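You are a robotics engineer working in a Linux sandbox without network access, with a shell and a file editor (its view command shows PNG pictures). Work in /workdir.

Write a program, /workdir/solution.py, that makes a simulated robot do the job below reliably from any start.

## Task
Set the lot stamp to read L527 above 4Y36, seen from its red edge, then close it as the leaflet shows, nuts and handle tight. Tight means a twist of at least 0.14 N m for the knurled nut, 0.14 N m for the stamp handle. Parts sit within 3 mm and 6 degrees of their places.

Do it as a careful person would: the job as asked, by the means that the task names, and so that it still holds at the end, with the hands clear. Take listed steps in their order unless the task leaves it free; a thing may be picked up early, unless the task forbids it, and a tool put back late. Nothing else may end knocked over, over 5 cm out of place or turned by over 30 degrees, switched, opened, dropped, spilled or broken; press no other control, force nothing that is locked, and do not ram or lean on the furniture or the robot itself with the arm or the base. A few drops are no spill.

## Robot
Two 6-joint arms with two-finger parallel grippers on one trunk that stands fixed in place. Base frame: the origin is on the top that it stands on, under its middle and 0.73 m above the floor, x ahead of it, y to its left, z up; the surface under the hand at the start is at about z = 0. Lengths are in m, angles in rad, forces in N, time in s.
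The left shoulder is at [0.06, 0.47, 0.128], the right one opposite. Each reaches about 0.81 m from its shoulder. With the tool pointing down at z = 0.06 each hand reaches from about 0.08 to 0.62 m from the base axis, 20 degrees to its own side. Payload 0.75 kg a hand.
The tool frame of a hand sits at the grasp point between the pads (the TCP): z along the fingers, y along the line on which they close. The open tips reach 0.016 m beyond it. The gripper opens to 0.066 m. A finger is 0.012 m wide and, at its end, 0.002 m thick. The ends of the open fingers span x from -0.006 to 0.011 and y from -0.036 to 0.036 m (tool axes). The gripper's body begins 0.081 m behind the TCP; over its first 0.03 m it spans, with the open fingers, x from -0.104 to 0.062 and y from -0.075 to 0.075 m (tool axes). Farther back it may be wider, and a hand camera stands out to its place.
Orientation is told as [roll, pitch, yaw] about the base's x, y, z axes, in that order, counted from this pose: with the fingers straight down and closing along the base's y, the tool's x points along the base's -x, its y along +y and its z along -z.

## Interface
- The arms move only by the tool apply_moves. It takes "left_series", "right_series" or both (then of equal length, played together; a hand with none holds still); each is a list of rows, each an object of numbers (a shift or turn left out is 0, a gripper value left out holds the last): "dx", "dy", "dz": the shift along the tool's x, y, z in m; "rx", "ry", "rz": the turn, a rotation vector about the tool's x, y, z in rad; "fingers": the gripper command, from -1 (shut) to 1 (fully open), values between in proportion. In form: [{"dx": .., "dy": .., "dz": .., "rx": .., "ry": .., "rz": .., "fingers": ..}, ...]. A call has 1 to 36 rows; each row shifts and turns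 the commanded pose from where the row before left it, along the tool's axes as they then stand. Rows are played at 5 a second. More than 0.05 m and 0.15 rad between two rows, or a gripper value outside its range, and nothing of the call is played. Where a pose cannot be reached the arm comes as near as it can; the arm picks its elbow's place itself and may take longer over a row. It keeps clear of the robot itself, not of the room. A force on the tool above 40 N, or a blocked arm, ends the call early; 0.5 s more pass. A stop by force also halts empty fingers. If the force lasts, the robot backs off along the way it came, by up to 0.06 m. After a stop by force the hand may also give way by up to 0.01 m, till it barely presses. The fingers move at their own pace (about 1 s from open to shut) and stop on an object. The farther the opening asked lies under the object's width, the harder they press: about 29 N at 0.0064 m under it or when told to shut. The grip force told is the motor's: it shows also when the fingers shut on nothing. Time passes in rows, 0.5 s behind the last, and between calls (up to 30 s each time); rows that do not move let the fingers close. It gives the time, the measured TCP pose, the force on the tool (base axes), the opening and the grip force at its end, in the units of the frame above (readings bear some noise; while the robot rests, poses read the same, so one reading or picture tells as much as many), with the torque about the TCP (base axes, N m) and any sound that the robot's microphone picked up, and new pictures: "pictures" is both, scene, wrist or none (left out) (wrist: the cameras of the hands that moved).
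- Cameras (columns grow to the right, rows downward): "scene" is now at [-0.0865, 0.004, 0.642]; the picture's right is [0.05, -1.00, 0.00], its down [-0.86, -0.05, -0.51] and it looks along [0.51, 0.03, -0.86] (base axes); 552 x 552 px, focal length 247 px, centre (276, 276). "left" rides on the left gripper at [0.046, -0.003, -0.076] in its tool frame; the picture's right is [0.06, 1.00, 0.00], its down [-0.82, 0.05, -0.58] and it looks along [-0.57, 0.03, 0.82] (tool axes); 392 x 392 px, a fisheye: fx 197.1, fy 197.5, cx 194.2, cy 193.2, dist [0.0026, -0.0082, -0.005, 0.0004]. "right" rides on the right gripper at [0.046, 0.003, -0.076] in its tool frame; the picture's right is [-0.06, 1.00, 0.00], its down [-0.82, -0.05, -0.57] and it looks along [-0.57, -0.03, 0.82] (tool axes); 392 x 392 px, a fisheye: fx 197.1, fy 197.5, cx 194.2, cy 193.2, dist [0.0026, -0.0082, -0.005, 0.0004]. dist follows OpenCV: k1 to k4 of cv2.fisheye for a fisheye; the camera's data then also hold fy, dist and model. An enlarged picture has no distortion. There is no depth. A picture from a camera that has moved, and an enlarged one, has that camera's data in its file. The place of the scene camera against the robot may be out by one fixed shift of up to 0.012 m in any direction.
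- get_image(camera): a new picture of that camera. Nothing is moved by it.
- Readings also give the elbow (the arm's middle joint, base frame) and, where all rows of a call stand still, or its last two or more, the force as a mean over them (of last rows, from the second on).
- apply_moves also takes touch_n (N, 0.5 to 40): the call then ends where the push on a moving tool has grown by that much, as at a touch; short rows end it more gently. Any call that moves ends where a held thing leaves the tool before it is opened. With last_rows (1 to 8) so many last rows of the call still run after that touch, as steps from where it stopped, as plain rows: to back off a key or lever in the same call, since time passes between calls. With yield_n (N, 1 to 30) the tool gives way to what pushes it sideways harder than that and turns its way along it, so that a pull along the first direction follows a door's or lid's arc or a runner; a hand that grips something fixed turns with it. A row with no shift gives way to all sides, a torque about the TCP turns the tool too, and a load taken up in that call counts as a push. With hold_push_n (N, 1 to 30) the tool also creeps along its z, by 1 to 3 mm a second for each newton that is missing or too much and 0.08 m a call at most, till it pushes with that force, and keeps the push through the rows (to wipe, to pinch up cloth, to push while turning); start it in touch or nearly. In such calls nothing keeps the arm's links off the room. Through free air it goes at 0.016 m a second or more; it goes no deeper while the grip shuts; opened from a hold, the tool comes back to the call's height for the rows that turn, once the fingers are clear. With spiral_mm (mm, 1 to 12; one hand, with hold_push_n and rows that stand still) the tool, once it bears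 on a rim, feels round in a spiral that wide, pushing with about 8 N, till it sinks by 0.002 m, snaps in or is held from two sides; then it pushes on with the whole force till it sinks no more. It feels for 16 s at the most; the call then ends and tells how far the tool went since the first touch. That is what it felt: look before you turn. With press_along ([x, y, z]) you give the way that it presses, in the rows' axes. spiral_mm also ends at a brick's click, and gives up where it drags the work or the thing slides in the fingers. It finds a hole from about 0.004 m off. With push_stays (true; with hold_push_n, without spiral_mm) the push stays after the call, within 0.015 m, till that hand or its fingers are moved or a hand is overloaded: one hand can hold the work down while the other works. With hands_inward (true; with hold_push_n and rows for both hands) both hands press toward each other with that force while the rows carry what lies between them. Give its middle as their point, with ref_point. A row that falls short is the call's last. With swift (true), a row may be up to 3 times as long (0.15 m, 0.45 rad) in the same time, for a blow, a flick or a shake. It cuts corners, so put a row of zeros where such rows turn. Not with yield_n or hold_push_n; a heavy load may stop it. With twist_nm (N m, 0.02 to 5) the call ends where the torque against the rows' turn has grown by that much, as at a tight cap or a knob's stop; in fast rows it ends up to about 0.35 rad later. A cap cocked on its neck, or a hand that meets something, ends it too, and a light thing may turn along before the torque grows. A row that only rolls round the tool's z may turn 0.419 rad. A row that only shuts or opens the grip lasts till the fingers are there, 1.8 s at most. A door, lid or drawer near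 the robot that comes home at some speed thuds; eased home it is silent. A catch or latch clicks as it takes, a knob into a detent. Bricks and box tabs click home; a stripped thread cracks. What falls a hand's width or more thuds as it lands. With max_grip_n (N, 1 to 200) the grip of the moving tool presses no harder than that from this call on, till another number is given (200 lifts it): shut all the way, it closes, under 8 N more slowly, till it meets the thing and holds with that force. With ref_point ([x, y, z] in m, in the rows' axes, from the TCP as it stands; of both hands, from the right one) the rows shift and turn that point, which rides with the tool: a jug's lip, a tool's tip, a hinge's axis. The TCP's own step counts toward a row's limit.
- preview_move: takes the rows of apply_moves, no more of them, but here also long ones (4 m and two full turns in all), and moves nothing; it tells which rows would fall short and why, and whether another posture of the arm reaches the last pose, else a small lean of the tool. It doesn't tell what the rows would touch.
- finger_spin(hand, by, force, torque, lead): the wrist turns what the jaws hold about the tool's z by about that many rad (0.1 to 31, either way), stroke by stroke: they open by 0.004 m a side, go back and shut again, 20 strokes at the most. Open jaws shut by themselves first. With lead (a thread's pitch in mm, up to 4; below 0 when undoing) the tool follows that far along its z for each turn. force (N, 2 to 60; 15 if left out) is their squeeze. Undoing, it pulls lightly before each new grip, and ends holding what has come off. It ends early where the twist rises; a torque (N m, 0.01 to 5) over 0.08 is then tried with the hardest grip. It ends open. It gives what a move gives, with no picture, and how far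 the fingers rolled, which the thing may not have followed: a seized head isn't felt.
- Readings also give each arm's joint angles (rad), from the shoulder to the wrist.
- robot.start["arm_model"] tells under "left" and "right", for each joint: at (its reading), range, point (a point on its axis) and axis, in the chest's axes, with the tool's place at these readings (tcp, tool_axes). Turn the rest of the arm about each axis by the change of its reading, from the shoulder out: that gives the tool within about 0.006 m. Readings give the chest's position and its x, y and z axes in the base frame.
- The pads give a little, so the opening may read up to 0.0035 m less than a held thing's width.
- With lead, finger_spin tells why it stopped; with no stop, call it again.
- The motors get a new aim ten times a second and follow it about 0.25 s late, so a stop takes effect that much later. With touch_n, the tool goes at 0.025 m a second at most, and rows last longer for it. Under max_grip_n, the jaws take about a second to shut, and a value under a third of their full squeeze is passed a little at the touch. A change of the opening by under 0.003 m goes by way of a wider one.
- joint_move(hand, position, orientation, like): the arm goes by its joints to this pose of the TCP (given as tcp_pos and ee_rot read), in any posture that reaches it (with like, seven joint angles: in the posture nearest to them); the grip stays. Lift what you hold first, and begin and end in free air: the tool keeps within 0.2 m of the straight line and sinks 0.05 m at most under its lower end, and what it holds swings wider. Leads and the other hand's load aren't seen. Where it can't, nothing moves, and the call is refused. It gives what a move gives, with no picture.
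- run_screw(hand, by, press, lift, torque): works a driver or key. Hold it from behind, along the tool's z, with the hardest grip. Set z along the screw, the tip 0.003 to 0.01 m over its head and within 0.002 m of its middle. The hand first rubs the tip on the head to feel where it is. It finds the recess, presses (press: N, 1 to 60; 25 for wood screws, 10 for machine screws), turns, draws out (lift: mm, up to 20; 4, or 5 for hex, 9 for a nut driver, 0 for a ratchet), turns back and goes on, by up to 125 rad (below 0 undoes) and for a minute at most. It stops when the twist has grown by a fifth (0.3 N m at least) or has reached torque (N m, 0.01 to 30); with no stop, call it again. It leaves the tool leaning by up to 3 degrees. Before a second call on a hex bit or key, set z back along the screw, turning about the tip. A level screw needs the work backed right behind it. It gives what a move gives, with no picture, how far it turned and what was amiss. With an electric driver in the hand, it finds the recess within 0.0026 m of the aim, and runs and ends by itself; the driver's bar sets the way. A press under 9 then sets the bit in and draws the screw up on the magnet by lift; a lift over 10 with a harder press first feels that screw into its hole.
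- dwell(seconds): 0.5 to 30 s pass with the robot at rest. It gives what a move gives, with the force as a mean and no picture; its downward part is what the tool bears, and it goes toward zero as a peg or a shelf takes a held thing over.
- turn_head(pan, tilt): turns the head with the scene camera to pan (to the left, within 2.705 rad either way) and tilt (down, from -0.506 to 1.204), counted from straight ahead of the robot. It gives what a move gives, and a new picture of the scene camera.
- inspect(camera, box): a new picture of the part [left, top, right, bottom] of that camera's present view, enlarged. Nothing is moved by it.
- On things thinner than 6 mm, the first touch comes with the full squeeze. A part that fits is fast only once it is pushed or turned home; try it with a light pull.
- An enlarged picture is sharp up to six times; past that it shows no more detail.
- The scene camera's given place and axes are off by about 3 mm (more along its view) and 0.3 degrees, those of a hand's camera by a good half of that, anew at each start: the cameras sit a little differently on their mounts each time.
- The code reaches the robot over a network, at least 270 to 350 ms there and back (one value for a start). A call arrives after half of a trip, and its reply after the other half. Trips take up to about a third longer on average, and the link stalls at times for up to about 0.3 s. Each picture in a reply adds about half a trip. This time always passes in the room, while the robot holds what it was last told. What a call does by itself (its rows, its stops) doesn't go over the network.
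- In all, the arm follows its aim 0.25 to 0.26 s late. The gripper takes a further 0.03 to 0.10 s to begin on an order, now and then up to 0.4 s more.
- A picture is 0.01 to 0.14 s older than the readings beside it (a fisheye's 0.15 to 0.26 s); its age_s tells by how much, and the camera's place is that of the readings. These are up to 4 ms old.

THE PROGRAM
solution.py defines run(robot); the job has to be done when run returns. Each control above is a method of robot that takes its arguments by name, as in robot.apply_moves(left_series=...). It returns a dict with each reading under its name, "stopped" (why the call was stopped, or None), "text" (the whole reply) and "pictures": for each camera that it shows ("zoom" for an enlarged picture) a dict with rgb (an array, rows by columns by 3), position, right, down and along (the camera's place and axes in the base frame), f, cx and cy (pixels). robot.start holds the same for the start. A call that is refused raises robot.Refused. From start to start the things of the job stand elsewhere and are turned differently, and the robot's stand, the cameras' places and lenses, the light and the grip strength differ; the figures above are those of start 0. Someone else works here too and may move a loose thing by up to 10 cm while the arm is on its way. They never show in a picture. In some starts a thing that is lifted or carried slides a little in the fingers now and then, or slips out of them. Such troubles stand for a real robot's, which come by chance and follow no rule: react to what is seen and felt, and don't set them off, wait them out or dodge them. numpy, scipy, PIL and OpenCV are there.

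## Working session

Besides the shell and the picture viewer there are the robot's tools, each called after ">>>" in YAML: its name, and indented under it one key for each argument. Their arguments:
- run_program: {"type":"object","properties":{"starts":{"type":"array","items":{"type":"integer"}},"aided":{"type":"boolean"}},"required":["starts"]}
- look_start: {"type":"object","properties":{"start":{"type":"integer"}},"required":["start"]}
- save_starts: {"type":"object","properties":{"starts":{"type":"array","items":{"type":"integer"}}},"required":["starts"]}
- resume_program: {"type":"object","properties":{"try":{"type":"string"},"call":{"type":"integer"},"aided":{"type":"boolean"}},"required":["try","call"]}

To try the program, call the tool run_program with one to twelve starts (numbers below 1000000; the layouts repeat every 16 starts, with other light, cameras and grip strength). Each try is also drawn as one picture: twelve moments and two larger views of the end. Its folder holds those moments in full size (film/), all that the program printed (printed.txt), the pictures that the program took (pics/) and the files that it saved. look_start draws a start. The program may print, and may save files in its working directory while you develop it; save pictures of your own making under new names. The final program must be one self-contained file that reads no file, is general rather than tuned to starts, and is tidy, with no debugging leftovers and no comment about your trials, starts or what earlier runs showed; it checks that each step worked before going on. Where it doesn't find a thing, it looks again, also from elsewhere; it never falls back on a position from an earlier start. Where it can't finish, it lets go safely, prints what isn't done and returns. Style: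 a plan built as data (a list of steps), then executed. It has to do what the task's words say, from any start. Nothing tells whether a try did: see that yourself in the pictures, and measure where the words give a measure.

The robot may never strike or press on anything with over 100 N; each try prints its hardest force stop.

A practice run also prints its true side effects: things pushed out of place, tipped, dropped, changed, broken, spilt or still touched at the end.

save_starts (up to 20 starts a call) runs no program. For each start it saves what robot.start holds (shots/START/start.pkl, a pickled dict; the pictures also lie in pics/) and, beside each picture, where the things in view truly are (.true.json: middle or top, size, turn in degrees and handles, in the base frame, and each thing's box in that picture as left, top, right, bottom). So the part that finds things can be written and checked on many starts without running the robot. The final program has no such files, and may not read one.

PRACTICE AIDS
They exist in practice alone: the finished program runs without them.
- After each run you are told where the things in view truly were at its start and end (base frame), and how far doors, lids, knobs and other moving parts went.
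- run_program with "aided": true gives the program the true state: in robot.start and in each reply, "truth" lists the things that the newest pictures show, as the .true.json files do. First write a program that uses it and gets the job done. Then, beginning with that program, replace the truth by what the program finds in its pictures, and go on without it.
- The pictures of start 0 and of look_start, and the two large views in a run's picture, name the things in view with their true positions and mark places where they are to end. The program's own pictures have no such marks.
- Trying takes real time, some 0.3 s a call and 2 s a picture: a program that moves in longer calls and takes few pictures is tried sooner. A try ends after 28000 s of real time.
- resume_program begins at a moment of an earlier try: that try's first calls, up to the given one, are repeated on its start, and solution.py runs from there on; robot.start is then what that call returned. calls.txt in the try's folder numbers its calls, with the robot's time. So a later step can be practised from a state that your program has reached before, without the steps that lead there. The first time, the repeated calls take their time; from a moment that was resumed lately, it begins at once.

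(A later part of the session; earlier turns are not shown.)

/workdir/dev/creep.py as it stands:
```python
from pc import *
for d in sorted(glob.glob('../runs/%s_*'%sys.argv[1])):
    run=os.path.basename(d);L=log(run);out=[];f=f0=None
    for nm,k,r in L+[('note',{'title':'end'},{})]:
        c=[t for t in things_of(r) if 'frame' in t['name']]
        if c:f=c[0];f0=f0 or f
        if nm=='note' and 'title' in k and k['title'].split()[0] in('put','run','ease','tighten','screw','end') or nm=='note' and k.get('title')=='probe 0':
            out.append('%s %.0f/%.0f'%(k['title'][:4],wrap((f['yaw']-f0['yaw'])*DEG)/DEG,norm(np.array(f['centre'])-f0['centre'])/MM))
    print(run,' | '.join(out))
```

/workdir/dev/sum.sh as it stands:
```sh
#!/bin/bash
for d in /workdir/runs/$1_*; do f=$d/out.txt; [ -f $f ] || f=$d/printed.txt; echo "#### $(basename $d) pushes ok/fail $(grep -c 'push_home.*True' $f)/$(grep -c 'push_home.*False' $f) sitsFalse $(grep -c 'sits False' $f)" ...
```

```bash
cd /workdir; for s in 122 123 124; do echo "## $s"; cat runs/021_start$s/printed.txt | tail -8; tail -3 runs/021_start$s/calls.txt | cut -c1-200; ls runs/021_start$s; tail -3 runs/021_start$s/out.txt|cut -c1-200; done; dev/sum.sh 021; cd dev; python3 creep.py 021 2>&1 | tail -12
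```

```text
## 122
22 33.2 s inspect
23 33.9 s inspect
24 34.6 s inspect
calls.txt
film
film.png
log.pkl
out.txt
pics
printed.txt
solution.py
== [0 t0] raise the hands cpu 1
== [4 t6] look over the bench cpu 1
## 123
24 31.9 s inspect
25 32.5 s inspect
26 33.0 s inspect
calls.txt
film
film.png
log.pkl
out.txt
pics
printed.txt
solution.py
== [0 t0] raise the hands cpu 1
== [4 t6] look over the bench cpu 1
## 124
24 34.7 s inspect
25 35.3 s inspect
26 35.9 s inspect
calls.txt
film
film.png
log.pkl
out.txt
pics
printed.txt
solution.py
== [0 t0] raise the hands cpu 1
== [4 t7] look over the bench cpu 1
#### 021_start113 pushes ok/fail 12/0 sitsFalse 0
432 Could not put on the back plate: the right arm stopped in row 10 (right hand): the held thing left the tool
508 Could not run the first nut nearly down: the nut has left the fingers.
1200 The stamp is set and closed.
#### 021_start114 pushes ok/fail 13/2 sitsFalse 2
1197 The stamp is set and closed.
#### 021_start115 pushes ok/fail 12/2 sitsFalse 0
602 Could not run the second nut down: the left arm stopped in row 15 (left hand): the held thing left the tool
1234 The stamp is set and closed.
#### 021_start117 pushes ok/fail 8/0 sitsFalse 0
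381 Could not set the 6: the type 6 is not where it was.
461 Could not put on the back plate: the right arm stopped in row 15 (right hand): the held thing left the tool
504 Could not put on the back plate: the back plate is not to be seen.
550 Could not put on the back plate: the back plate is not to be seen.
594 Could not put on the back plate: the back plate is not to be seen.
638 Could not put on the back plate: the back plate is not to be seen.
680 Could not put on the back plate: the back plate is not to be seen.
726 Could not put on the back plate: the back plate is not to be seen.
770 Could not put on the back plate: the back plate is not to be seen.
770 Not done: put on the back plate; run the first nut nearly down; run the second nut down; ease the second nut and tighten the first; tigh
#### 021_start118 pushes ok/fail 12/1 sitsFalse 0
485 Could not set the 3: the type 3 sits badly in the fingers.
1272 The stamp is set and closed.
#### 021_start121 pushes ok/fail 12/0 sitsFalse 0
323 Could not set the 3: the type 3 is not where it was.
441 Could not put on the back plate: the right arm stopped in row 24 (right hand): the held thing left the tool
1193 The stamp is set and closed.
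#### 021_start122 pushes ok/fail 0/0 sitsFalse 0
#### 021_start123 pushes ok/fail 0/0 sitsFalse 0
#### 021_start124 pushes ok/fail 0/0 sitsFalse 0
#### 021_start125 pushes ok/fail 13/2 sitsFalse 2
1198 The stamp is set and closed.
#### 021_start126 pushes ok/fail 12/16 sitsFalse 0
1051 Could not screw the handle tight: the handle does not go in.
1257 The stamp is set and closed.
#### 021_start127 pushes ok/fail 12/2 sitsFalse 0
506 Could not put on the back plate: the right hand found no free way.
506 Could not put on the back plate: the right hand found no free way.
1372 The stamp is set and closed.
021_start113 put  0/0 | run  0/0 | run  0/0 | ease 0/1 | tigh -1/1 | tigh -1/1 | scre -1/0 | prob -1/1 | end -1/1
021_start114 put  0/1 | run  0/1 | run  -1/2 | ease 0/3 | tigh -1/3 | tigh -1/3 | scre -1/3 | prob -1/4 | end -1/4
021_start115 put  0/0 | run  0/0 | run  0/1 | ease -1/2 | tigh -1/2 | tigh -5/4 | scre -6/3 | prob -7/4 | end -7/4
021_start117 put  1/0 | end 1/0
021_start118 put  0/0 | run  0/0 | run  -1/1 | ease 0/2 | tigh 0/2 | tigh -1/2 | scre -1/2 | prob -1/3 | end -1/3
021_start121 put  0/0 | run  0/0 | run  0/1 | ease -3/3 | tigh -3/2 | tigh -3/2 | scre -4/2 | prob -4/2 | end -4/2
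021_start122 end 0/0
021_start123 end 0/0
021_start124 end 0/0
021_start125 put  0/0 | run  0/0 | run  -1/1 | ease -2/1 | tigh -2/0 | tigh -2/0 | scre -2/1 | prob -2/1 | end -2/1
021_start126 put  0/0 | run  0/0 | run  0/2 | ease 0/2 | tigh 1/2 | tigh 0/2 | scre -1/2 | prob 0/19 | end 0/19
021_start127 put  0/0 | run  0/0 | run  -1/1 | ease 0/2 | tigh 0/1 | tigh 0/1 | scre 0/1 | prob 0/1 | end 0/0
```

```bash
cd /workdir; free -m; cat /sys/fs/cgroup/memory.max /sys/fs/cgroup/memory.peak /sys/fs/cgroup/memory.events 2>/dev/null; cat /sys/fs/cgroup/memory/memory.{limit_in_bytes,max_usage_in_bytes,oom_control} 2>/dev/null; dmesg 2>/dev/null | tail -5; cat src/f_survey.py; cat dev/sv.py
```

```text
               total        used        free      shared  buff/cache   available
Mem:            3984         391        3300          13         531        3593
Swap:              0           0           0
9223372036854771712
4011380736
oom_kill_disable 0
under_oom 0
oom_kill 0


# ---------------------------------------------------------------- the view from the head

BENCH_LOW, BENCH_HIGH = np.array([-0.08, -0.74]), np.array([0.80, 0.74])
OVERHEAD_SCALE = 1800


def lens_matrix(picture):
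    return np.array([[picture["f"], 0, picture["cx"] - 0.5], [0, picture["f"], picture["cy"] - 0.5], [0, 0, 1]])


def overhead(robot):
    """Enlarged pictures of the whole bench, joined into one as if the head looked straight down."""
    wide = robot.turn_head(pan=0, tilt=0.95)["pictures"]["scene"]
    camera = pose(wide["position"], np.stack([-Y, -X, -Z], axis=1))
    cy, cx = (BENCH_HIGH - camera[:2, 3]) * OVERHEAD_SCALE
    height, width = ((BENCH_HIGH - BENCH_LOW) * OVERHEAD_SCALE).astype(int)
    joined = dict(f=camera[2, 3] * OVERHEAD_SCALE, cx=cx, cy=cy)

    def warped(picture, image, how=cv2.INTER_CUBIC):
        turn = camera[:3, :3].T @ camera_pose(picture)[:3, :3]
        return cv2.warpPerspective(image, lens_matrix(joined) @ turn @ np.linalg.inv(lens_matrix(picture)),
                                   (width, height), flags=how)

    backdrop = warped(wide, wide["rgb"])
    joined["rgb"] = backdrop.astype(np.float32)
    size = len(wide["rgb"])
    spots = np.array([(x, y, 0) for x in np.arange(-0.04, 0.79, 0.02) for y in np.arange(-0.68, 0.69, 0.02)
                      if x > 0.12 or abs(y) < 0.42])
    pixels = View(wide, camera_pose(wide)).project(spots).clip(0, size - 1)
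    stride = size // 6 - 2
    for corner in np.unique((pixels - pixels.min(0)) // stride, axis=0) * stride + pixels.min(0):
        left, top = np.minimum(corner, size - size // 6).astype(int).tolist()
        tile = robot.inspect(camera="scene", box=[left, top, left + size // 6, top + size // 6])["pictures"]["zoom"]
        inside = warped(tile, np.pad(np.ones((size - 6, size - 6), np.uint8), 3), cv2.INTER_NEAREST) > 0
        colours = warped(tile, tile["rgb"])[inside]
        joined["rgb"][inside] = colours * (backdrop[inside].mean(0) / colours.mean(0))
    return View(joined, camera)


class Survey:
    """One look over the bench. Warmth is a colour scale: 0 on the bench top, -1 on grey, over 0 on wood and brass."""

    def __init__(self, view, shoulders, shift):
        self.view = view
        logs = np.log(cv2.GaussianBlur(view.rgb, (0, 0), 1.3) + 4)
        height, width = view.clear.shape
        middle = np.s_[height // 4::8, width // 6:-width // 6:8]
        red, green, blue = np.moveaxis(logs, -1, 0)
        warmth, redness = (tint - np.median(tint[middle]) for tint in (red - blue, red - green))
        grey = -np.percentile(warmth[middle], 5)
        self.warmth, self.redness = warmth / grey, redness / grey
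        self.tint = View(dict(rgb=np.dstack([100 * np.exp(self.warmth.clip(-1, 0.6)) - 30] * 3), f=view.f,
                              cx=view.centre[0] + 0.5, cy=view.centre[1] + 0.5), view.camera, blur=1.5)
        self.place_camera(shoulders)
        self.view.camera = self.tint.camera = pose(shift) @ view.camera
        self.top = self.bench_top()
        stump = MAST.points[MAST.points[:, 2] < 0.06]
        self.open = (self.top > 0) & ~self.silhouette(np.r_[stump, stump - 0.3 * X])
        for shoulder in shoulders:
            for part in (ARM_BASE.points[:, 2] < 0.01, norm(ARM_BASE.points[:, :2]) < 0.1):
                self.open &= ~self.silhouette(ARM_BASE.points[part] + shoulder * [1, 1, 0])

    def place_camera(self, shoulders):
        """Mend the camera's given place by the arms' foot plates, which stand where the shoulders are."""
        feet = Lines([ARM_FOOT * [1, np.sign(y), 1] + [x, y, 0] for x, y, _ in shoulders], spacing=4)
        spread = spread_in(np.eye(3), (10, 10, 8), (0.05, 0.05, 0.4))
        fit = measure(self.tint, feet, [pose(z * MM * Z) for z in (0, -5, 5, -10, 10)], 0.025, spread)
        if fit.match > 0.5:
            self.view.camera = self.tint.camera = inv(fit.pose) @ self.view.camera

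    def bench_top(self):
        _, labels, stats, _ = cv2.connectedComponentsWithStats(np.uint8(self.share(self.warmth > -0.3, 25) > 0.97))
        top = np.zeros(labels.shape, np.uint8)
        largest = np.uint8(labels == 1 + stats[1:, cv2.CC_STAT_AREA].argmax())
        cv2.fillConvexPoly(top, cv2.convexHull(cv2.findNonZero(largest)), 1)
        return np.uint8(self.share(top, 18) > 0.01)

    @staticmethod
    def share(mask, size):
        """The share of a mask within squares of some millimetres."""
        return cv2.blur(np.float32(mask), (int(size * MM * OVERHEAD_SCALE) | 1,) * 2)

    def patches(self, mask, size, least, apart):
        """The pixels round which a mask is densest, the best first."""
        density = self.share(self.share(mask & self.open, size), size / 3)
        for _ in range(30):
            _, best, _, pixel = cv2.minMaxLoc(density)
            if best < least:
                break
            yield np.array(pixel, float)
            cv2.circle(density, pixel, int(apart * MM * OVERHEAD_SCALE), 0, -1)

    def silhouette(self, points, margin=0):
        mask = np.zeros(self.top.shape, np.uint8)
        hull = cv2.convexHull(np.rint(self.view.project(points)).astype(np.int32))
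        cv2.fillConvexPoly(mask, hull, 1)
        cv2.polylines(mask, [hull], True, 1, 2 * margin + 1)
        return mask > 0

    def bare(self, covered):
        """The part of a white or grey thing's silhouette in which nothing warmer shows."""
        return covered & (self.warmth < np.percentile(self.warmth[covered], 25) + 0.25)

    def outlined(self, shape, point, reach):
        """Fit a flat outline that stands about square to the robot."""
        guesses = [flat(point * [1, 1, 0], yaw * DEG) for yaw in sorted(np.arange(-15, 16, 1.5), key=abs)]
        return measure(self.tint, shape, guesses, reach, at_rest(0.1, 0.02), keep=3)

    def fixtures(self):
        """The wall behind the bench and the leaflet, whose drawings are left out of the picture from here on."""
        far_edge = self.view.ground(np.array([self.top.shape[1] / 2, self.top.any(1).argmax()]), 0)
        found = [(WALL, pose(far_edge))]
        for pixel in itertools.islice(self.patches(self.warmth < -0.5, 180, 0.7, 200), 1):
            fit = self.outlined(LEAFLET_FOOT, self.view.ground(pixel, 0) - 0.1 * X, 0.22)
            fit = self.outlined(LEAFLET_FOOT, fit.pose[:3, 3], 0.02)
            if fit.match > 0.4:
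                found.append((LEAFLET, fit.pose @ LEAFLET_LEAN))
                sheet = self.silhouette(carry(fit.pose @ LEAFLET_LEAN, LEAFLET.corners[:4]), 2)
                self.open &= ~self.bare(sheet) & (self.share(sheet, 50) < 0.999)
        return found

    def boards(self):
        fits = [self.outlined(BOARD, self.view.ground(pixel, 0), 0.06)
                for pixel in itertools.islice(self.patches(self.warmth > 0.12, 270, 0.35, 260), 2)]
        boards = [fit.pose for fit in fits if fit.match > 0.3]
        boards.sort(key=lambda T: -measure(self.view, RAILS, [T], 0.003, at_rest(0.1, 0.02)).match)
        return [(BOARD, T) for T in boards] + [(RAILS, T) for T in boards[:1]]

    def find(self, kind, pixel, reach, bench):
        """Recognise a part at the height of what lies under it."""
        loose = [thing for thing in bench.loose if thing.kind is not PLATES]
        floor = bench.floor_at(self.view.ground(pixel, 0.004 + kind.bulk * kind.shape.high[2]), loose + [RAILS])
        spread = at_rest(4, 4) if kind is PLATES else at_rest(0.5)
        return recognise(self.view, kind, pixel, floor * (kind is not FRAMES), reach, spread)

    def red_edge(self, T):
        strip = np.c_[np.linspace(-70, 70, 30), np.full(30, -44.5), np.full(30, 13)] * MM
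        return np.mean(sample(self.redness, self.view.project(carry(T, strip))) > 0.3)

    def greys(self):
        return itertools.islice(self.patches(self.warmth < -0.6, 75, 0.5, 85), 4)

    def frame(self, bench, stamp):
        fits = []
        for pixel in self.greys():
            T = self.find(FRAMES, pixel, 0.05, bench).pose
            for turned in (T, T @ flat([0, -2.9 * MM, 0], np.pi)):
                fitted = [(thing.shape, turned @ thing.seat) for thing in stamp[1:]]
                fit = measure(self.view, FRAME, [turned], 0.005, at_rest(0.5), fitted)
                if fit.match > 0.35 and self.red_edge(fit.pose) > 0.25:
                    fits.append(fit)
        return [Thing(FRAMES, fit.pose) for fit in sorted(fits, key=lambda fit: -fit.match)]

    def marks(self, kind):
        """Where a kind's colour shows; the size and density of its patches; how far off their middle it may be."""
        if kind is PLATES:
            return self.warmth < -0.6, 70, 0.5, 0.05
        if kind is HANDLES:
            return (self.redness > 0.25) & (self.redness > 0.3 * self.warmth), 30, 0.6, 0.025
        if kind is NUTS:
            return (self.warmth > 0.65) & (self.redness < 0.5 * self.warmth), 18, 0.25, 0.012
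        return self.warmth < -0.3, 17, 0.5, 0.018

    def parts(self, kind, bench):
        """The parts of one kind, apart from the things already on the bench, the surest first."""
        colour, size, least, reach = self.marks(kind)
        free = np.ones(self.top.shape, bool)
        for thing in bench.things:
            covered = self.silhouette(carry(thing.pose, thing.shape.points), 3)
            free &= ~(self.bare(covered) if thing.kind in (FRAMES, PLATES) and kind is not PLATES else covered)
        parts = []
        for _ in range(2):
            pixels = self.patches(free & colour, size, least, 1.3 * size)
            found = [self.find(kind, pixel, reach, bench) for pixel in pixels]
            for thing in sorted(found, key=Thing.sureness, reverse=True):
                points = carry(thing.pose, thing.shape.points)
                covered = self.silhouette(points)
                if (thing.sureness() > GOOD_MATCH[kind.shape] and bench.room(thing.middle[None])[0] > 0
                        and (colour & free)[covered].mean() > 0.6 * least):
                    parts.append(thing)
                    free &= ~covered
                    if kind is not PLATES:
                        self.view.blank(points, 2)
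        return parts
from lib import *
import time
SIGN=dict(two='2',three='3',four='4',five='5',six='6',seven='7',eight='8',nine='9',l='L',y='Y',m='M')
RUNS=[f'015_start{s}' for s in (32,34,36,38,39,40,41,42,43,47)]
class Replay:
    def __init__(s,run,after=0):
        F=sorted(glob.glob(f'/workdir/runs/{run}/pics/*.png'),key=lambda p:int(os.path.basename(p).split('_')[0]))
        i=[i for i,f in enumerate(F) if 'scene' in f and not os.path.basename(f).startswith('000')][after];s.F=iter(F[i:])
    def turn_head(s,**k):return {'pictures':{'scene':pic(next(s.F))}}
    def inspect(s,**k):return {'pictures':{'zoom':pic(next(s.F))}}
def top(run,after=0):
    c=f'/tmp/top_{run}_{after}.pkl'
    if not os.path.exists(c):
        v=overhead(Replay(run,after));pickle.dump((dict(rgb=v.rgb.clip(0,255).round().astype(np.uint8),f=v.f,cx=v.centre[0]+.5,cy=v.centre[1]+.5),v.camera),open(c,'wb'))
    return View(*pickle.load(open(c,'rb')))
def alltruth(run):
    out=[]
    for n,k,r in log(run):
        tr=r.get('truth') or [];tr=tr['things'] if isinstance(tr,dict) else tr
        for t in tr:
            if 'centre' in t and not any(o['name']==t['name'] and norm(np.subtract(o['centre'],t['centre']))<.004 for o in out):out.append(t)
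    return out
def old(run):
    c=f'/tmp/top_{run}_0.pkl'
    if os.path.exists(c):return
    M=mosaic(pics(run));camera=pose(M["position"], np.stack([-Y, -X, -Z], axis=1));cy,cx=(BENCH_HIGH-camera[:2,3])*OVERHEAD_SCALE;h,w=((BENCH_HIGH-BENCH_LOW)*OVERHEAD_SCALE).astype(int);j=dict(f=camera[2,3]*OVERHEAD_SCALE,cx=cx,cy=cy)
    j['rgb']=cv2.warpPerspective(M['rgb'],lens_matrix(j)@camera[:3,:3].T@camera_pose(M)[:3,:3]@np.linalg.inv(lens_matrix(M)),(w,h),flags=cv2.INTER_CUBIC);pickle.dump((j,camera),open(c,'wb'))
```

```bash
cd /workdir; wc -l src/*; cat mk.sh; cat src/a_geom.py src/b_shapes.py
```

```text
    84 src/a_geom.py
   151 src/b_shapes.py
   173 src/c_view.py
   290 src/d_arm.py
   175 src/e_bench.py
   122 src/e_signs.py
   186 src/f_survey.py
   476 src/g_hand.py
   107 src/h_route.py
   260 src/i_job.py
  2024 total
#!/bin/sh
cd /workdir; cat src/*.py "$@" > solution.py; python3 -m py_compile solution.py; date
import collections
import contextlib
import functools
import itertools

import cv2
import numpy as np
from scipy import ndimage
from scipy.optimize import least_squares
from scipy.spatial import cKDTree
from scipy.spatial.transform import Rotation

MM = 0.001
DEG = np.pi / 180
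X, Y, Z = np.eye(3)


# ---------------------------------------------------------------- poses

def pose(position=(0, 0, 0), axes=None):
    T = np.eye(4)
    T[:3, 3] = position
    if axes is not None:
        T[:3, :3] = axes
    return T


def rot(vector):
    return cv2.Rodrigues(np.asarray(vector, float))[0]


def rotvec(axes):
    return Rotation.from_matrix(axes[:3, :3]).as_rotvec()


def inv(T):
    return pose(-T[:3, :3].T @ T[:3, 3], T[:3, :3].T)


def carry(T, points):
    return np.asarray(points) @ T[:3, :3].T + T[:3, 3]


def norm(vector):
    return np.linalg.norm(vector, axis=-1)


def unit(vector):
    return vector / np.maximum(norm(vector), 1e-12)[..., None]


def wrap(angle):
    return (angle + np.pi) % (2 * np.pi) - np.pi


def nudged(T, change):
    """T shifted and turned about its own origin by a six-vector in the outer axes."""
    return pose(T[:3, 3] + change[:3], rot(change[3:]) @ T[:3, :3])


def gap(T, start):
    """The six-vector that nudges start into T."""
    return np.r_[T[:3, 3] - start[:3, 3], rotvec(T[:3, :3] @ start[:3, :3].T)]


def raised(T, height):
    return pose(height * Z) @ T


def yaw_of(T):
    return np.arctan2(T[1, 0], T[0, 0])


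def flat(position, yaw):
    return pose(position, rot(yaw * Z))


def angle_between(a, b):
    return np.arctan2(norm(np.cross(a, b)), a @ b)


def swing(a, b):
    """The shortest turn that takes direction a to direction b."""
    return rot(unit(np.cross(a, b)) * angle_between(a, b))


# ---------------------------------------------------------------- shapes of the parts

class Shape:
    """A rigid body of boxes, box-shaped cuts and turned profiles, given in millimetres."""

    RAY = np.r_[0.3, 0.7, 1.2, 2, 3, 4, np.arange(5.5, 30, 2), np.arange(31, 75, 4)] * MM

    def __init__(self, boxes=(), cuts=(), turned=(), bores=(), spacing=2.0):
        self.spacing = spacing * MM
        self.boxes = [np.array(b, float) * MM for b in boxes]
        self.cuts = [np.array(b, float) * MM for b in cuts]
        self.turned = [(np.array(at, float) * MM, np.array(rz, float) * MM) for at, rz in turned]
        edges = [edge for box in self.boxes + self.cuts for edge in self.box_edges(box)]
        edges += [self.ring(at, r, z) for at, profile in self.turned for r, z in profile]
        edges += [self.ring(np.array(at) * MM, r * MM, z * MM) for at, r, z in bores]
        self.points, self.tangents = (np.concatenate(part) for part in zip(*edges))
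        self.low, self.high = self.points.min(0), self.points.max(0)
        self.middle = (self.low + self.high) / 2
        self.corners = np.array(list(itertools.product(*zip(self.low, self.high))))

    def line(self, a, b):
        count = max(1, round(norm(b - a) / self.spacing))
        share = (np.arange(count)[:, None] + 0.5) / count
        return a + share * (b - a), np.tile(unit(b - a), (count, 1))

    def ring(self, at, radius, z):
        count = max(12, round(2 * np.pi * radius / self.spacing))
        angle = np.arange(count)[:, None] * 2 * np.pi / count
        return (np.r_[at, z] + radius * (np.cos(angle) * X + np.sin(angle) * Y),
                np.cos(angle) * Y - np.sin(angle) * X)

    def box_edges(self, box):
        corners = np.array(list(itertools.product(*box.T)))
        return [self.line(a, b) for a, b in itertools.combinations(corners, 2)
                if np.count_nonzero(a != b) == 1]

    def solid(self, points, margin=-0.02 * MM):
        x, y, z = np.moveaxis(points, -1, 0)

        def within(box, extra):
            (x0, y0, z0), (x1, y1, z1) = box[0] - extra, box[1] + extra
            return (x > x0) & (x < x1) & (y > y0) & (y < y1) & (z > z0) & (z < z1)

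        inside = np.zeros(x.shape, bool)
        for box in self.boxes:
            inside |= within(box, margin)
        for cut in self.cuts:
            inside &= ~within(cut, np.array([-margin, -margin, 1]))
        for at, profile in self.turned:
            radius = np.interp(z, profile[:, 1], profile[:, 0])
            inside |= ((np.hypot(x - at[0], y - at[1]) < radius + margin)
                       & (z > profile[0, 1] - margin) & (z < profile[-1, 1] + margin))
        return inside

    def hides(self, points, eye, margin=-0.02 * MM):
        """Whether the body stands between each of some points and the eye."""
        toward = unit(eye - points) + 1e-12
        entry = np.minimum((self.low - MM - points) / toward, (self.high + MM - points) / toward).max(1).clip(0, 1)
        rays = points[:, None] + (entry[:, None] + self.RAY)[..., None] * toward[:, None]
        near = np.all((rays > self.low - 3 * MM) & (rays < self.high + 3 * MM), axis=-1)
        near[near] = self.solid(rays[near], margin)
        return near.any(1)

    def outline(self, eye):
        """Points and tangents of the edges and rims that show from eye."""
        edges = [(self.points, self.tangents)]
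        for at, profile in self.turned:
            toward = eye[:2] - at
            for (r0, z0), (r1, z1) in zip(profile, profile[1:]):
                cosine = (r0 + (r1 - r0) / (z1 - z0) * (eye[2] - z0)) / max(norm(toward), 1e-9)
                for side in (-1, 1) if abs(cosine) < 1 else ():
                    angle = np.arctan2(toward[1], toward[0]) + side * np.arccos(cosine)
                    out = np.cos(angle) * X + np.sin(angle) * Y
                    edges.append(self.line(np.r_[at, z0] + r0 * out, np.r_[at, z1] + r1 * out))
        points, tangents = (np.concatenate(part) for part in zip(*edges))
        shown = ~self.hides(points, eye)
        return points[shown], tangents[shown]

    def distance(self, points):
        """How far points lie outside the body, with cuts and waists taken as filled."""
        excesses = [np.abs(points - box.mean(0)) - np.ptp(box, axis=0) / 2 for box in self.boxes]
        for at, profile in self.turned:
            bottom, top = profile[[0, -1], 1]
            excesses.append(np.c_[norm(points[:, :2] - at) - profile[:, 0].max(),
                                  np.abs(points[:, 2] - (top + bottom) / 2) - (top - bottom) / 2])
        return np.min([norm(np.maximum(e, 0)) + np.minimum(e.max(1), 0) for e in excesses], axis=0)


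class Lines(Shape):
    """Edges that always show, given as chains of corners."""

    def __init__(self, chains, spacing):
        self.spacing = spacing * MM
        edges = [self.line(a, b) for chain in chains for a, b in zip(chain, chain[1:])]
        self.points, self.tangents = (np.concatenate(part) for part in zip(*edges))
        self.middle = self.points.mean(0)

    def outline(self, eye):
        return self.points, self.tangents


class Fingers(Lines):
    """The two fingers at one opening, in the tool's axes: their silhouette and their cross-sections."""

    RIM = np.array([(15.1, 16.2, -15), (9.3, 1.7, 16), (9.3, 0, 16), (-0.8, 0, 16), (-11.4, 2.9, -15)]) * MM
    SECTIONS = np.array([(-81, -25, 25, 6, 33), (-56, -25, 34, 5, 33), (-42, -21, 22, 5, 29),
                         (16, -0.8, 9.3, 0, 1.7)]) * MM

    def __init__(self, opening):
        self.opening = opening
        super().__init__(self.pair(self.RIM), spacing=2)

    def pair(self, points):
        return [(points + self.opening / 2 * Y) * [1, side, 1] for side in (-1, 1)]

    def skin(self, heights):
        """Points round each finger at the given heights in millimetres."""
        points = []
        for z in np.array(heights) * MM:
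            x0, x1, y0, y1 = (np.interp(z, self.SECTIONS[:, 0], side) for side in self.SECTIONS.T[1:])
            points += [(x, y, z) for x in np.linspace(x0, x1, 2 + int((x1 - x0) / 0.009)) for y in (y0, y1)]
        return self.pair(np.array(points))


POCKETS = [(x, y) for y in (22, -22) for x in (-34.5, -11.5, 11.5, 34.5)]
STUDS = [(-62, 0), (62, 0)]
STUD = Shape(turned=[((0, 0), [(3, 0), (3, 12), (2.1, 13)])], spacing=0.8)
FRAME = Shape(boxes=[[(-76, -43, 4), (76, 43, 13)], [(-76, -45.9, 4), (76, -43, 13)]],
              cuts=[[(x - 7.65, y - 9.65, 4), (x + 7.65, y + 9.65, 13)] for x, y in POCKETS],
              turned=[(at, [(3, 13), (3, 46), (2.1, 47)]) for at in STUDS], spacing=3)
TYPE = Shape(boxes=[[(-9, -11, 13), (9, 11, 28)], [(-7, -9, 3), (7, 9, 13)]], spacing=1.6)
PLATE = Shape(boxes=[[(-76, -40, 1), (76, 40, 6)]], bores=[(at, 3.7, 6) for at in STUDS], spacing=3,
              turned=[((0, 0), [(13, 6), (13, 20)]), ((0, 0), [(4, 20), (4, 31), (3, 32)])])
NUT = Shape(turned=[((0, 0), [(7, 0), (7, 3)]), ((0, 0), [(11, 3), (11, 13)])],
            bores=[((0, 0), 3.3, z) for z in (0, 13)], spacing=1.6)
COLLAR_ON_TOP = Shape(turned=[((0, 0), [(7, 13), (7, 16)])], spacing=1)
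HANDLE = Shape(turned=[((0, 0), [(14, 0), (14, 15), (10.5, 25), (19, 34), (19, 49), (11, 58)])], spacing=2.5)
BOARD = Shape(boxes=[[(-145, -135, 0), (145, 135, 8)]], spacing=8)
RAILS = Shape(boxes=[[(x - 16.5, -115, 8), (x + 16.5, 115, 14)] for x in (-85, 0, 85)], spacing=8)
LEAFLET = Shape(boxes=[[(0, -210, 0), (110, 210, 297)]], spacing=50)
LEAFLET_LEAN = pose(axes=rot(27 * DEG * Y))
LEAFLET_FOOT = Lines([carry(LEAFLET_LEAN, [(0, -0.21, 0.08), (0, -0.21, 0), (0, 0.21, 0), (0, 0.21, 0.08)])], spacing=8)
WALL = Shape(boxes=[[(0, -900, 0), (100, 900, 900)], [(-150, -900, 420), (0, 900, 900)]], spacing=500)
MAST = Shape(boxes=[[(-75, -30, 0), (30, 30, 600)]], turned=[((0, 0), [(56, 0), (56, 50)])], spacing=20)
ARM_BASE = Shape(turned=[((0, 0), [(110, 0), (110, 8)]), ((0, 0), [(68, 8), (68, 165)])], spacing=20)
ARM_FOOT = np.array([(103.5, 20, 6), (103.5, -39, 6), (103.5, -39, 0), (43.5, -99, 0), (-41.5, -99, 0),
                     (-75, -65.5, 0)]) * MM
PALM = Shape(boxes=[[(-22, -72, -108), (25, 72, -81)], [(-22, -24, -108), (62, 24, -78)], [(0, -72, -108), (1, 72, -81)],
                    [(-112, -24, -150), (-22, 24, -94)], [(-28, -38, -225), (35, 38, -108)]], spacing=14)
```

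```bash
cd /workdir; cat src/c_view.py src/f_survey.py
```

```text
# ---------------------------------------------------------------- fitting shapes to pictures

def camera_pose(picture):
    axes = np.stack([picture["right"], picture["down"], picture["along"]], axis=1)
    u, _, vt = np.linalg.svd(axes)
    return pose(picture["position"], u @ vt)


def sample(image, pixels):
    """Bilinear values of an image at an array of (column, row) pairs."""
    pixels = np.asarray(pixels, np.float32)
    table = pixels.reshape(-1, pixels.shape[-2], 2)
    values = np.concatenate([cv2.remap(image, table[i:i + 30000], None, cv2.INTER_LINEAR,
                                       borderMode=cv2.BORDER_REPLICATE)
                             for i in range(0, len(table), 30000)])
    return values.reshape(pixels.shape[:-1] + image.shape[2:])


class View:
    """An undistorted picture with its camera's pose, and the pixels that can be trusted."""

    def __init__(self, picture, camera, blur=0.8):
        self.camera = camera
        self.rgb = picture["rgb"].astype(np.float32)
        self.f = picture["f"]
        self.centre = np.array([picture["cx"], picture["cy"]]) - 0.5
        self.blur = blur
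        self.smooth = cv2.GaussianBlur(self.rgb, (0, 0), blur)
        self.clear = np.zeros(self.rgb.shape[:2], np.uint8)
        self.clear[3:-3, 3:-3] = 1

    @property
    def eye(self):
        return self.camera[:3, 3]

    def project(self, points):
        local = carry(inv(self.camera), points)
        return self.centre + self.f * local[..., :2] / np.maximum(local[..., 2:], 1e-3)

    def ground(self, pixel, z):
        """The point at height z that shows at a pixel."""
        ray = self.camera[:3, :3] @ np.r_[(pixel - self.centre) / self.f, 1]
        return self.eye + ray * (z - self.eye[2]) / min(ray[2], -1e-3)

    def scale(self, point):
        """Pixels to the metre at a point."""
        return self.f / max(carry(inv(self.camera), point)[2], 0.01)

    def shows(self, pixels):
        height, width = self.clear.shape
        index = np.clip(np.rint(pixels), 0, [width - 1, height - 1]).astype(int)
        return self.clear[index[..., 1], index[..., 0]] > 0

    def blank(self, points, margin):
        """Distrust the pixels within the hull of some points."""
        hull = cv2.convexHull(np.rint(self.project(points)).clip(-3e4, 3e4).astype(np.int32))
        cv2.fillConvexPoly(self.clear, hull, 0)
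        cv2.polylines(self.clear, [hull], True, 0, int(2 * margin + 1))

    def colours(self, points):
        return sample(self.smooth, self.project(points))

    def outline(self, shape, T, others=()):
        """A shape's visible edge points in its own axes, with their pixels and edge normals."""
        points, tangents = shape.outline(carry(inv(T), self.eye))
        shown = self.shows(self.project(carry(T, points)))
        for other, where in others:
            back = inv(where)
            shown[shown] = ~other.hides(carry(back @ T, points[shown]), carry(back, self.eye), 0.8 * MM)
        points, tangents = points[shown], tangents[shown]
        pixels = self.project(carry(T, points))
        along = unit(self.project(carry(T, points + 0.1 * MM * tangents)) - pixels)
        return points, pixels, along[:, ::-1] * [-1, 1]

    def edges_across(self, pixels, normals, reach):
        """Offsets and strengths of the picture's edges along each normal."""
        steps = np.arange(-np.ceil(reach) - 2, np.ceil(reach) + 3)
        line = pixels[:, None] + steps[:, None] * normals[:, None]
        aside = 1.5 * self.blur * normals[:, None, ::-1] * [-1, 1]
        profile = sum(sample(self.smooth, line + k * aside) for k in (-1, 0, 1)) / 3
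        slope = norm(profile[:, 2:] - profile[:, :-2])
        before, here, after = slope[:, :-2], slope[:, 1:-1], slope[:, 2:]
        peak = (here > before) & (here >= after) & self.shows(line[:, 2:-2])
        offsets = steps[2:-2] + peak * 0.5 * (after - before) / np.maximum(2 * here - before - after, 1e-6)
        contrast = here * self.blur / (profile[:, 2:-2].mean(-1) + 30)
        return offsets, peak * np.clip((contrast - FAINT_EDGE) / CLEAR_EDGE, 0, 1)


FAINT_EDGE, CLEAR_EDGE = 0.03, 0.10


class Fit:
    """A shape's pose as fitted, what the picture alone tells of it, and how well it matched."""

    def __init__(self, T, information=None, match=0.0, count=0):
        self.pose, self.information, self.match, self.count = T, information, match, count


def uncrowded(pixels, normals, distance):
    """False for edge points with a second, parallel edge too near to be told apart."""
    pairs = cKDTree(pixels).query_pairs(3 * distance, output_type="ndarray")
    a, b = pairs.T
    across = np.abs(np.sum((pixels[b] - pixels[a]) * normals[a], axis=1))
    parallel = np.abs(np.sum(normals[a] * normals[b], axis=1)) > 0.995
    alone = np.ones(len(pixels), bool)
    alone[pairs[parallel & (across > 0.25 * distance) & (across < distance)].ravel()] = False
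    return alone


def refine(view, shape, start, spread, others=(), reach=4.0, prior=None):
    """Pull a shape onto the picture's edges; spread says how far it may be from the prior pose."""
    T, prior = start, start if prior is None else prior
    stiffness = np.diag(np.asarray(spread, float) ** -2.0) if np.ndim(spread) == 1 else np.linalg.inv(spread)
    fine = 0.7 * view.blur
    for width in np.geomspace(max(reach / 2, fine), fine, 4).tolist() + [fine]:
        points, pixels, normals = view.outline(shape, T, others)
        if len(points) < 12:
            return Fit(T)
        offsets, strength = view.edges_across(pixels, normals, 2.5 * width)
        trust = np.where(uncrowded(pixels, normals, 3.5 * view.blur), 1, 0.15)
        rows = np.arange(len(points))
        for _ in range(4):
            world = carry(T, points)
            now = view.project(world)
            misses = offsets - np.sum((now - pixels) * normals, axis=1)[:, None]
            weights = strength / (1 + (misses / (1.5 * width)) ** 2) ** 2
            best = weights.argmax(1)
            miss, weight = misses[rows, best], weights[rows, best]
            pull = np.stack([np.sum((view.project(world + 1e-5 * axis) - now) * normals, axis=1)
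                             for axis in (X, Y, Z)], axis=1) / 1e-5
            jacobian = np.hstack([pull, np.cross(world - T[:3, 3], pull)])
            weighted = jacobian.T * (trust * weight / (2 * width) ** 2)
            information = weighted @ jacobian
            T = nudged(T, np.linalg.solve(information + stiffness, weighted @ miss - stiffness @ gap(T, prior)))
    return Fit(T, information, np.average(weight, weights=trust), len(points))


def sweep(view, shape, poses, reach, others=(), keep=1):
    """The best matches of a shape's outline, each pose being slid up to reach across the picture."""
    middle = carry(poses[0], shape.middle)
    scale = view.scale(middle)
    shrink = min(1.0, 1 / (scale * 0.45 * shape.spacing))
    slide = int(np.ceil(reach * scale * shrink))
    outlines = [view.outline(shape, T, others)[1:] for T in poses]
    if min(len(pixels) for pixels, _ in outlines) < 12:
        return []
    everything = np.concatenate([pixels for pixels, _ in outlines])
    corner = everything.min(0) - (slide + 2) / shrink
    width, height = (np.ptp(everything, axis=0) * shrink + 2 * slide + 6).astype(int)
    grid = corner + np.stack(np.meshgrid(np.arange(width), np.arange(height)), axis=-1) / shrink
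    patch = sum(sample(view.smooth, grid + np.array(o) / shrink) for o in itertools.product((-0.3, 0.3), repeat=2))
    patch = np.log(patch / 4 + 30)
    slopes = np.stack([cv2.Sobel(patch, -1, 1, 0), cv2.Sobel(patch, -1, 0, 1)], axis=-1) / 4
    power = np.sqrt(np.sum(slopes ** 2, axis=(-1, -2))) + 1e-6
    shown = view.shows(grid)
    maps = []
    for angle in np.arange(12) * np.pi / 12:
        agree = (norm(slopes @ np.float32([np.cos(angle), np.sin(angle)])) / power) ** 8
        support = np.where(shown, agree * power ** 2 / (power ** 2 + 0.15 ** 2), np.float32(0.2))
        maps.append(cv2.GaussianBlur(support, (0, 0), 0.6))
    windows = np.lib.stride_tricks.sliding_window_view(np.stack(maps), (2 * slide + 1,) * 2, axis=(1, 2))
    found = []
    for T, (pixels, normals) in zip(poses, outlines):
        column, row = (np.rint((pixels - corner) * shrink).astype(int) - slide).T
        way = np.rint(np.arctan2(normals[:, 1], normals[:, 0]) * 12 / np.pi).astype(int) % 12
        score = windows[way, row, column].mean(0)
        middle = carry(T, shape.middle)
        for v, u in np.argwhere((score == ndimage.maximum_filter(score, 7)) & (score > 0.85 * score.max())):
            there = view.ground(view.project(middle) + (np.array([u, v]) - slide) / shrink, middle[2])
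            found.append((score[v, u], pose(there - middle) @ T))
    return sorted(found, key=lambda entry: -entry[0])[:keep]


# ---------------------------------------------------------------- the view from the head

BENCH_LOW, BENCH_HIGH = np.array([-0.08, -0.74]), np.array([0.80, 0.74])
OVERHEAD_SCALE = 1800


def lens_matrix(picture):
    return np.array([[picture["f"], 0, picture["cx"] - 0.5], [0, picture["f"], picture["cy"] - 0.5], [0, 0, 1]])


def overhead(robot):
    """Enlarged pictures of the whole bench, joined into one as if the head looked straight down."""
    wide = robot.turn_head(pan=0, tilt=0.95)["pictures"]["scene"]
    camera = pose(wide["position"], np.stack([-Y, -X, -Z], axis=1))
    cy, cx = (BENCH_HIGH - camera[:2, 3]) * OVERHEAD_SCALE
    height, width = ((BENCH_HIGH - BENCH_LOW) * OVERHEAD_SCALE).astype(int)
    joined = dict(f=camera[2, 3] * OVERHEAD_SCALE, cx=cx, cy=cy)

    def warped(picture, image, how=cv2.INTER_CUBIC):
        turn = camera[:3, :3].T @ camera_pose(picture)[:3, :3]
        return cv2.warpPerspective(image, lens_matrix(joined) @ turn @ np.linalg.inv(lens_matrix(picture)),
                                   (width, height), flags=how)

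    backdrop = warped(wide, wide["rgb"])
    joined["rgb"] = backdrop.astype(np.float32)
    size = len(wide["rgb"])
    spots = np.array([(x, y, 0) for x in np.arange(-0.04, 0.79, 0.02) for y in np.arange(-0.68, 0.69, 0.02)
                      if x > 0.12 or abs(y) < 0.42])
    pixels = View(wide, camera_pose(wide)).project(spots).clip(0, size - 1)
    stride = size // 6 - 2
    for corner in np.unique((pixels - pixels.min(0)) // stride, axis=0) * stride + pixels.min(0):
        left, top = np.minimum(corner, size - size // 6).astype(int).tolist()
        tile = robot.inspect(camera="scene", box=[left, top, left + size // 6, top + size // 6])["pictures"]["zoom"]
        inside = warped(tile, np.pad(np.ones((size - 6, size - 6), np.uint8), 3), cv2.INTER_NEAREST) > 0
        colours = warped(tile, tile["rgb"])[inside]
        joined["rgb"][inside] = colours * (backdrop[inside].mean(0) / colours.mean(0))
    return View(joined, camera)


class Survey:
    """One look over the bench. Warmth is a colour scale: 0 on the bench top, -1 on grey, over 0 on wood and brass."""

    def __init__(self, view, shoulders, shift):
        self.view = view
        logs = np.log(cv2.GaussianBlur(view.rgb, (0, 0), 1.3) + 4)
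        height, width = view.clear.shape
        middle = np.s_[height // 4::8, width // 6:-width // 6:8]
        red, green, blue = np.moveaxis(logs, -1, 0)
        warmth, redness = (tint - np.median(tint[middle]) for tint in (red - blue, red - green))
        grey = -np.percentile(warmth[middle], 5)
        self.warmth, self.redness = warmth / grey, redness / grey
        self.tint = View(dict(rgb=np.dstack([100 * np.exp(self.warmth.clip(-1, 0.6)) - 30] * 3), f=view.f,
                              cx=view.centre[0] + 0.5, cy=view.centre[1] + 0.5), view.camera, blur=1.5)
        self.place_camera(shoulders)
        self.view.camera = self.tint.camera = pose(shift) @ view.camera
        self.top = self.bench_top()
        stump = MAST.points[MAST.points[:, 2] < 0.06]
        self.open = (self.top > 0) & ~self.silhouette(np.r_[stump, stump - 0.3 * X])
        for shoulder in shoulders:
            for part in (ARM_BASE.points[:, 2] < 0.01, norm(ARM_BASE.points[:, :2]) < 0.1):
                self.open &= ~self.silhouette(ARM_BASE.points[part] + shoulder * [1, 1, 0])

    def place_camera(self, shoulders):
        """Mend the camera's given place by the arms' foot plates, which stand where the shoulders are."""
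        feet = Lines([ARM_FOOT * [1, np.sign(y), 1] + [x, y, 0] for x, y, _ in shoulders], spacing=4)
        spread = spread_in(np.eye(3), (10, 10, 8), (0.05, 0.05, 0.4))
        fit = measure(self.tint, feet, [pose(z * MM * Z) for z in (0, -5, 5, -10, 10)], 0.025, spread)
        if fit.match > 0.5:
            self.view.camera = self.tint.camera = inv(fit.pose) @ self.view.camera

    def bench_top(self):
        _, labels, stats, _ = cv2.connectedComponentsWithStats(np.uint8(self.share(self.warmth > -0.3, 25) > 0.97))
        top = np.zeros(labels.shape, np.uint8)
        largest = np.uint8(labels == 1 + stats[1:, cv2.CC_STAT_AREA].argmax())
        cv2.fillConvexPoly(top, cv2.convexHull(cv2.findNonZero(largest)), 1)
        return np.uint8(self.share(top, 18) > 0.01)

    @staticmethod
    def share(mask, size):
        """The share of a mask within squares of some millimetres."""
        return cv2.blur(np.float32(mask), (int(size * MM * OVERHEAD_SCALE) | 1,) * 2)

    def patches(self, mask, size, least, apart):
        """The pixels round which a mask is densest, the best first."""
        density = self.share(self.share(mask & self.open, size), size / 3)
        for _ in range(30):
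            _, best, _, pixel = cv2.minMaxLoc(density)
            if best < least:
                break
            yield np.array(pixel, float)
            cv2.circle(density, pixel, int(apart * MM * OVERHEAD_SCALE), 0, -1)

    def silhouette(self, points, margin=0):
        mask = np.zeros(self.top.shape, np.uint8)
        hull = cv2.convexHull(np.rint(self.view.project(points)).astype(np.int32))
        cv2.fillConvexPoly(mask, hull, 1)
        cv2.polylines(mask, [hull], True, 1, 2 * margin + 1)
        return mask > 0

    def bare(self, covered):
        """The part of a white or grey thing's silhouette in which nothing warmer shows."""
        return covered & (self.warmth < np.percentile(self.warmth[covered], 25) + 0.25)

    def outlined(self, shape, point, reach):
        """Fit a flat outline that stands about square to the robot."""
        guesses = [flat(point * [1, 1, 0], yaw * DEG) for yaw in sorted(np.arange(-15, 16, 1.5), key=abs)]
        return measure(self.tint, shape, guesses, reach, at_rest(0.1, 0.02), keep=3)

    def fixtures(self):
        """The wall behind the bench and the leaflet, whose drawings are left out of the picture from here on."""
        far_edge = self.view.ground(np.array([self.top.shape[1] / 2, self.top.any(1).argmax()]), 0)
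        found = [(WALL, pose(far_edge))]
        for pixel in itertools.islice(self.patches(self.warmth < -0.5, 180, 0.7, 200), 1):
            fit = self.outlined(LEAFLET_FOOT, self.view.ground(pixel, 0) - 0.1 * X, 0.22)
            fit = self.outlined(LEAFLET_FOOT, fit.pose[:3, 3], 0.02)
            if fit.match > 0.4:
                found.append((LEAFLET, fit.pose @ LEAFLET_LEAN))
                sheet = self.silhouette(carry(fit.pose @ LEAFLET_LEAN, LEAFLET.corners[:4]), 2)
                self.open &= ~self.bare(sheet) & (self.share(sheet, 50) < 0.999)
        return found

    def boards(self):
        fits = [self.outlined(BOARD, self.view.ground(pixel, 0), 0.06)
                for pixel in itertools.islice(self.patches(self.warmth > 0.12, 270, 0.35, 260), 2)]
        boards = [fit.pose for fit in fits if fit.match > 0.3]
        boards.sort(key=lambda T: -measure(self.view, RAILS, [T], 0.003, at_rest(0.1, 0.02)).match)
        return [(BOARD, T) for T in boards] + [(RAILS, T) for T in boards[:1]]

    def find(self, kind, pixel, reach, bench):
        """Recognise a part at the height of what lies under it."""
        loose = [thing for thing in bench.loose if thing.kind is not PLATES]
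        floor = bench.floor_at(self.view.ground(pixel, 0.004 + kind.bulk * kind.shape.high[2]), loose + [RAILS])
        spread = at_rest(4, 4) if kind is PLATES else at_rest(0.5)
        return recognise(self.view, kind, pixel, floor * (kind is not FRAMES), reach, spread)

    def red_edge(self, T):
        strip = np.c_[np.linspace(-70, 70, 30), np.full(30, -44.5), np.full(30, 13)] * MM
        return np.mean(sample(self.redness, self.view.project(carry(T, strip))) > 0.3)

    def greys(self):
        return itertools.islice(self.patches(self.warmth < -0.6, 75, 0.5, 85), 4)

    def frame(self, bench, stamp):
        fits = []
        for pixel in self.greys():
            T = self.find(FRAMES, pixel, 0.05, bench).pose
            for turned in (T, T @ flat([0, -2.9 * MM, 0], np.pi)):
                fitted = [(thing.shape, turned @ thing.seat) for thing in stamp[1:]]
                fit = measure(self.view, FRAME, [turned], 0.005, at_rest(0.5), fitted)
                if fit.match > 0.35 and self.red_edge(fit.pose) > 0.25:
                    fits.append(fit)
        return [Thing(FRAMES, fit.pose) for fit in sorted(fits, key=lambda fit: -fit.match)]

    def marks(self, kind):
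        """Where a kind's colour shows; the size and density of its patches; how far off their middle it may be."""
        if kind is PLATES:
            return self.warmth < -0.6, 70, 0.5, 0.05
        if kind is HANDLES:
            return (self.redness > 0.25) & (self.redness > 0.3 * self.warmth), 30, 0.6, 0.025
        if kind is NUTS:
            return (self.warmth > 0.65) & (self.redness < 0.5 * self.warmth), 18, 0.25, 0.012
        return self.warmth < -0.3, 17, 0.5, 0.018

    def parts(self, kind, bench):
        """The parts of one kind, apart from the things already on the bench, the surest first."""
        colour, size, least, reach = self.marks(kind)
        free = np.ones(self.top.shape, bool)
        for thing in bench.things:
            covered = self.silhouette(carry(thing.pose, thing.shape.points), 3)
            free &= ~(self.bare(covered) if thing.kind in (FRAMES, PLATES) and kind is not PLATES else covered)
        parts = []
        for _ in range(2):
            pixels = self.patches(free & colour, size, least, 1.3 * size)
            found = [self.find(kind, pixel, reach, bench) for pixel in pixels]
            for thing in sorted(found, key=Thing.sureness, reverse=True):
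                points = carry(thing.pose, thing.shape.points)
                covered = self.silhouette(points)
                if (thing.sureness() > GOOD_MATCH[kind.shape] and bench.room(thing.middle[None])[0] > 0
                        and (colour & free)[covered].mean() > 0.6 * least):
                    parts.append(thing)
                    free &= ~covered
                    if kind is not PLATES:
                        self.view.blank(points, 2)
        return parts
```

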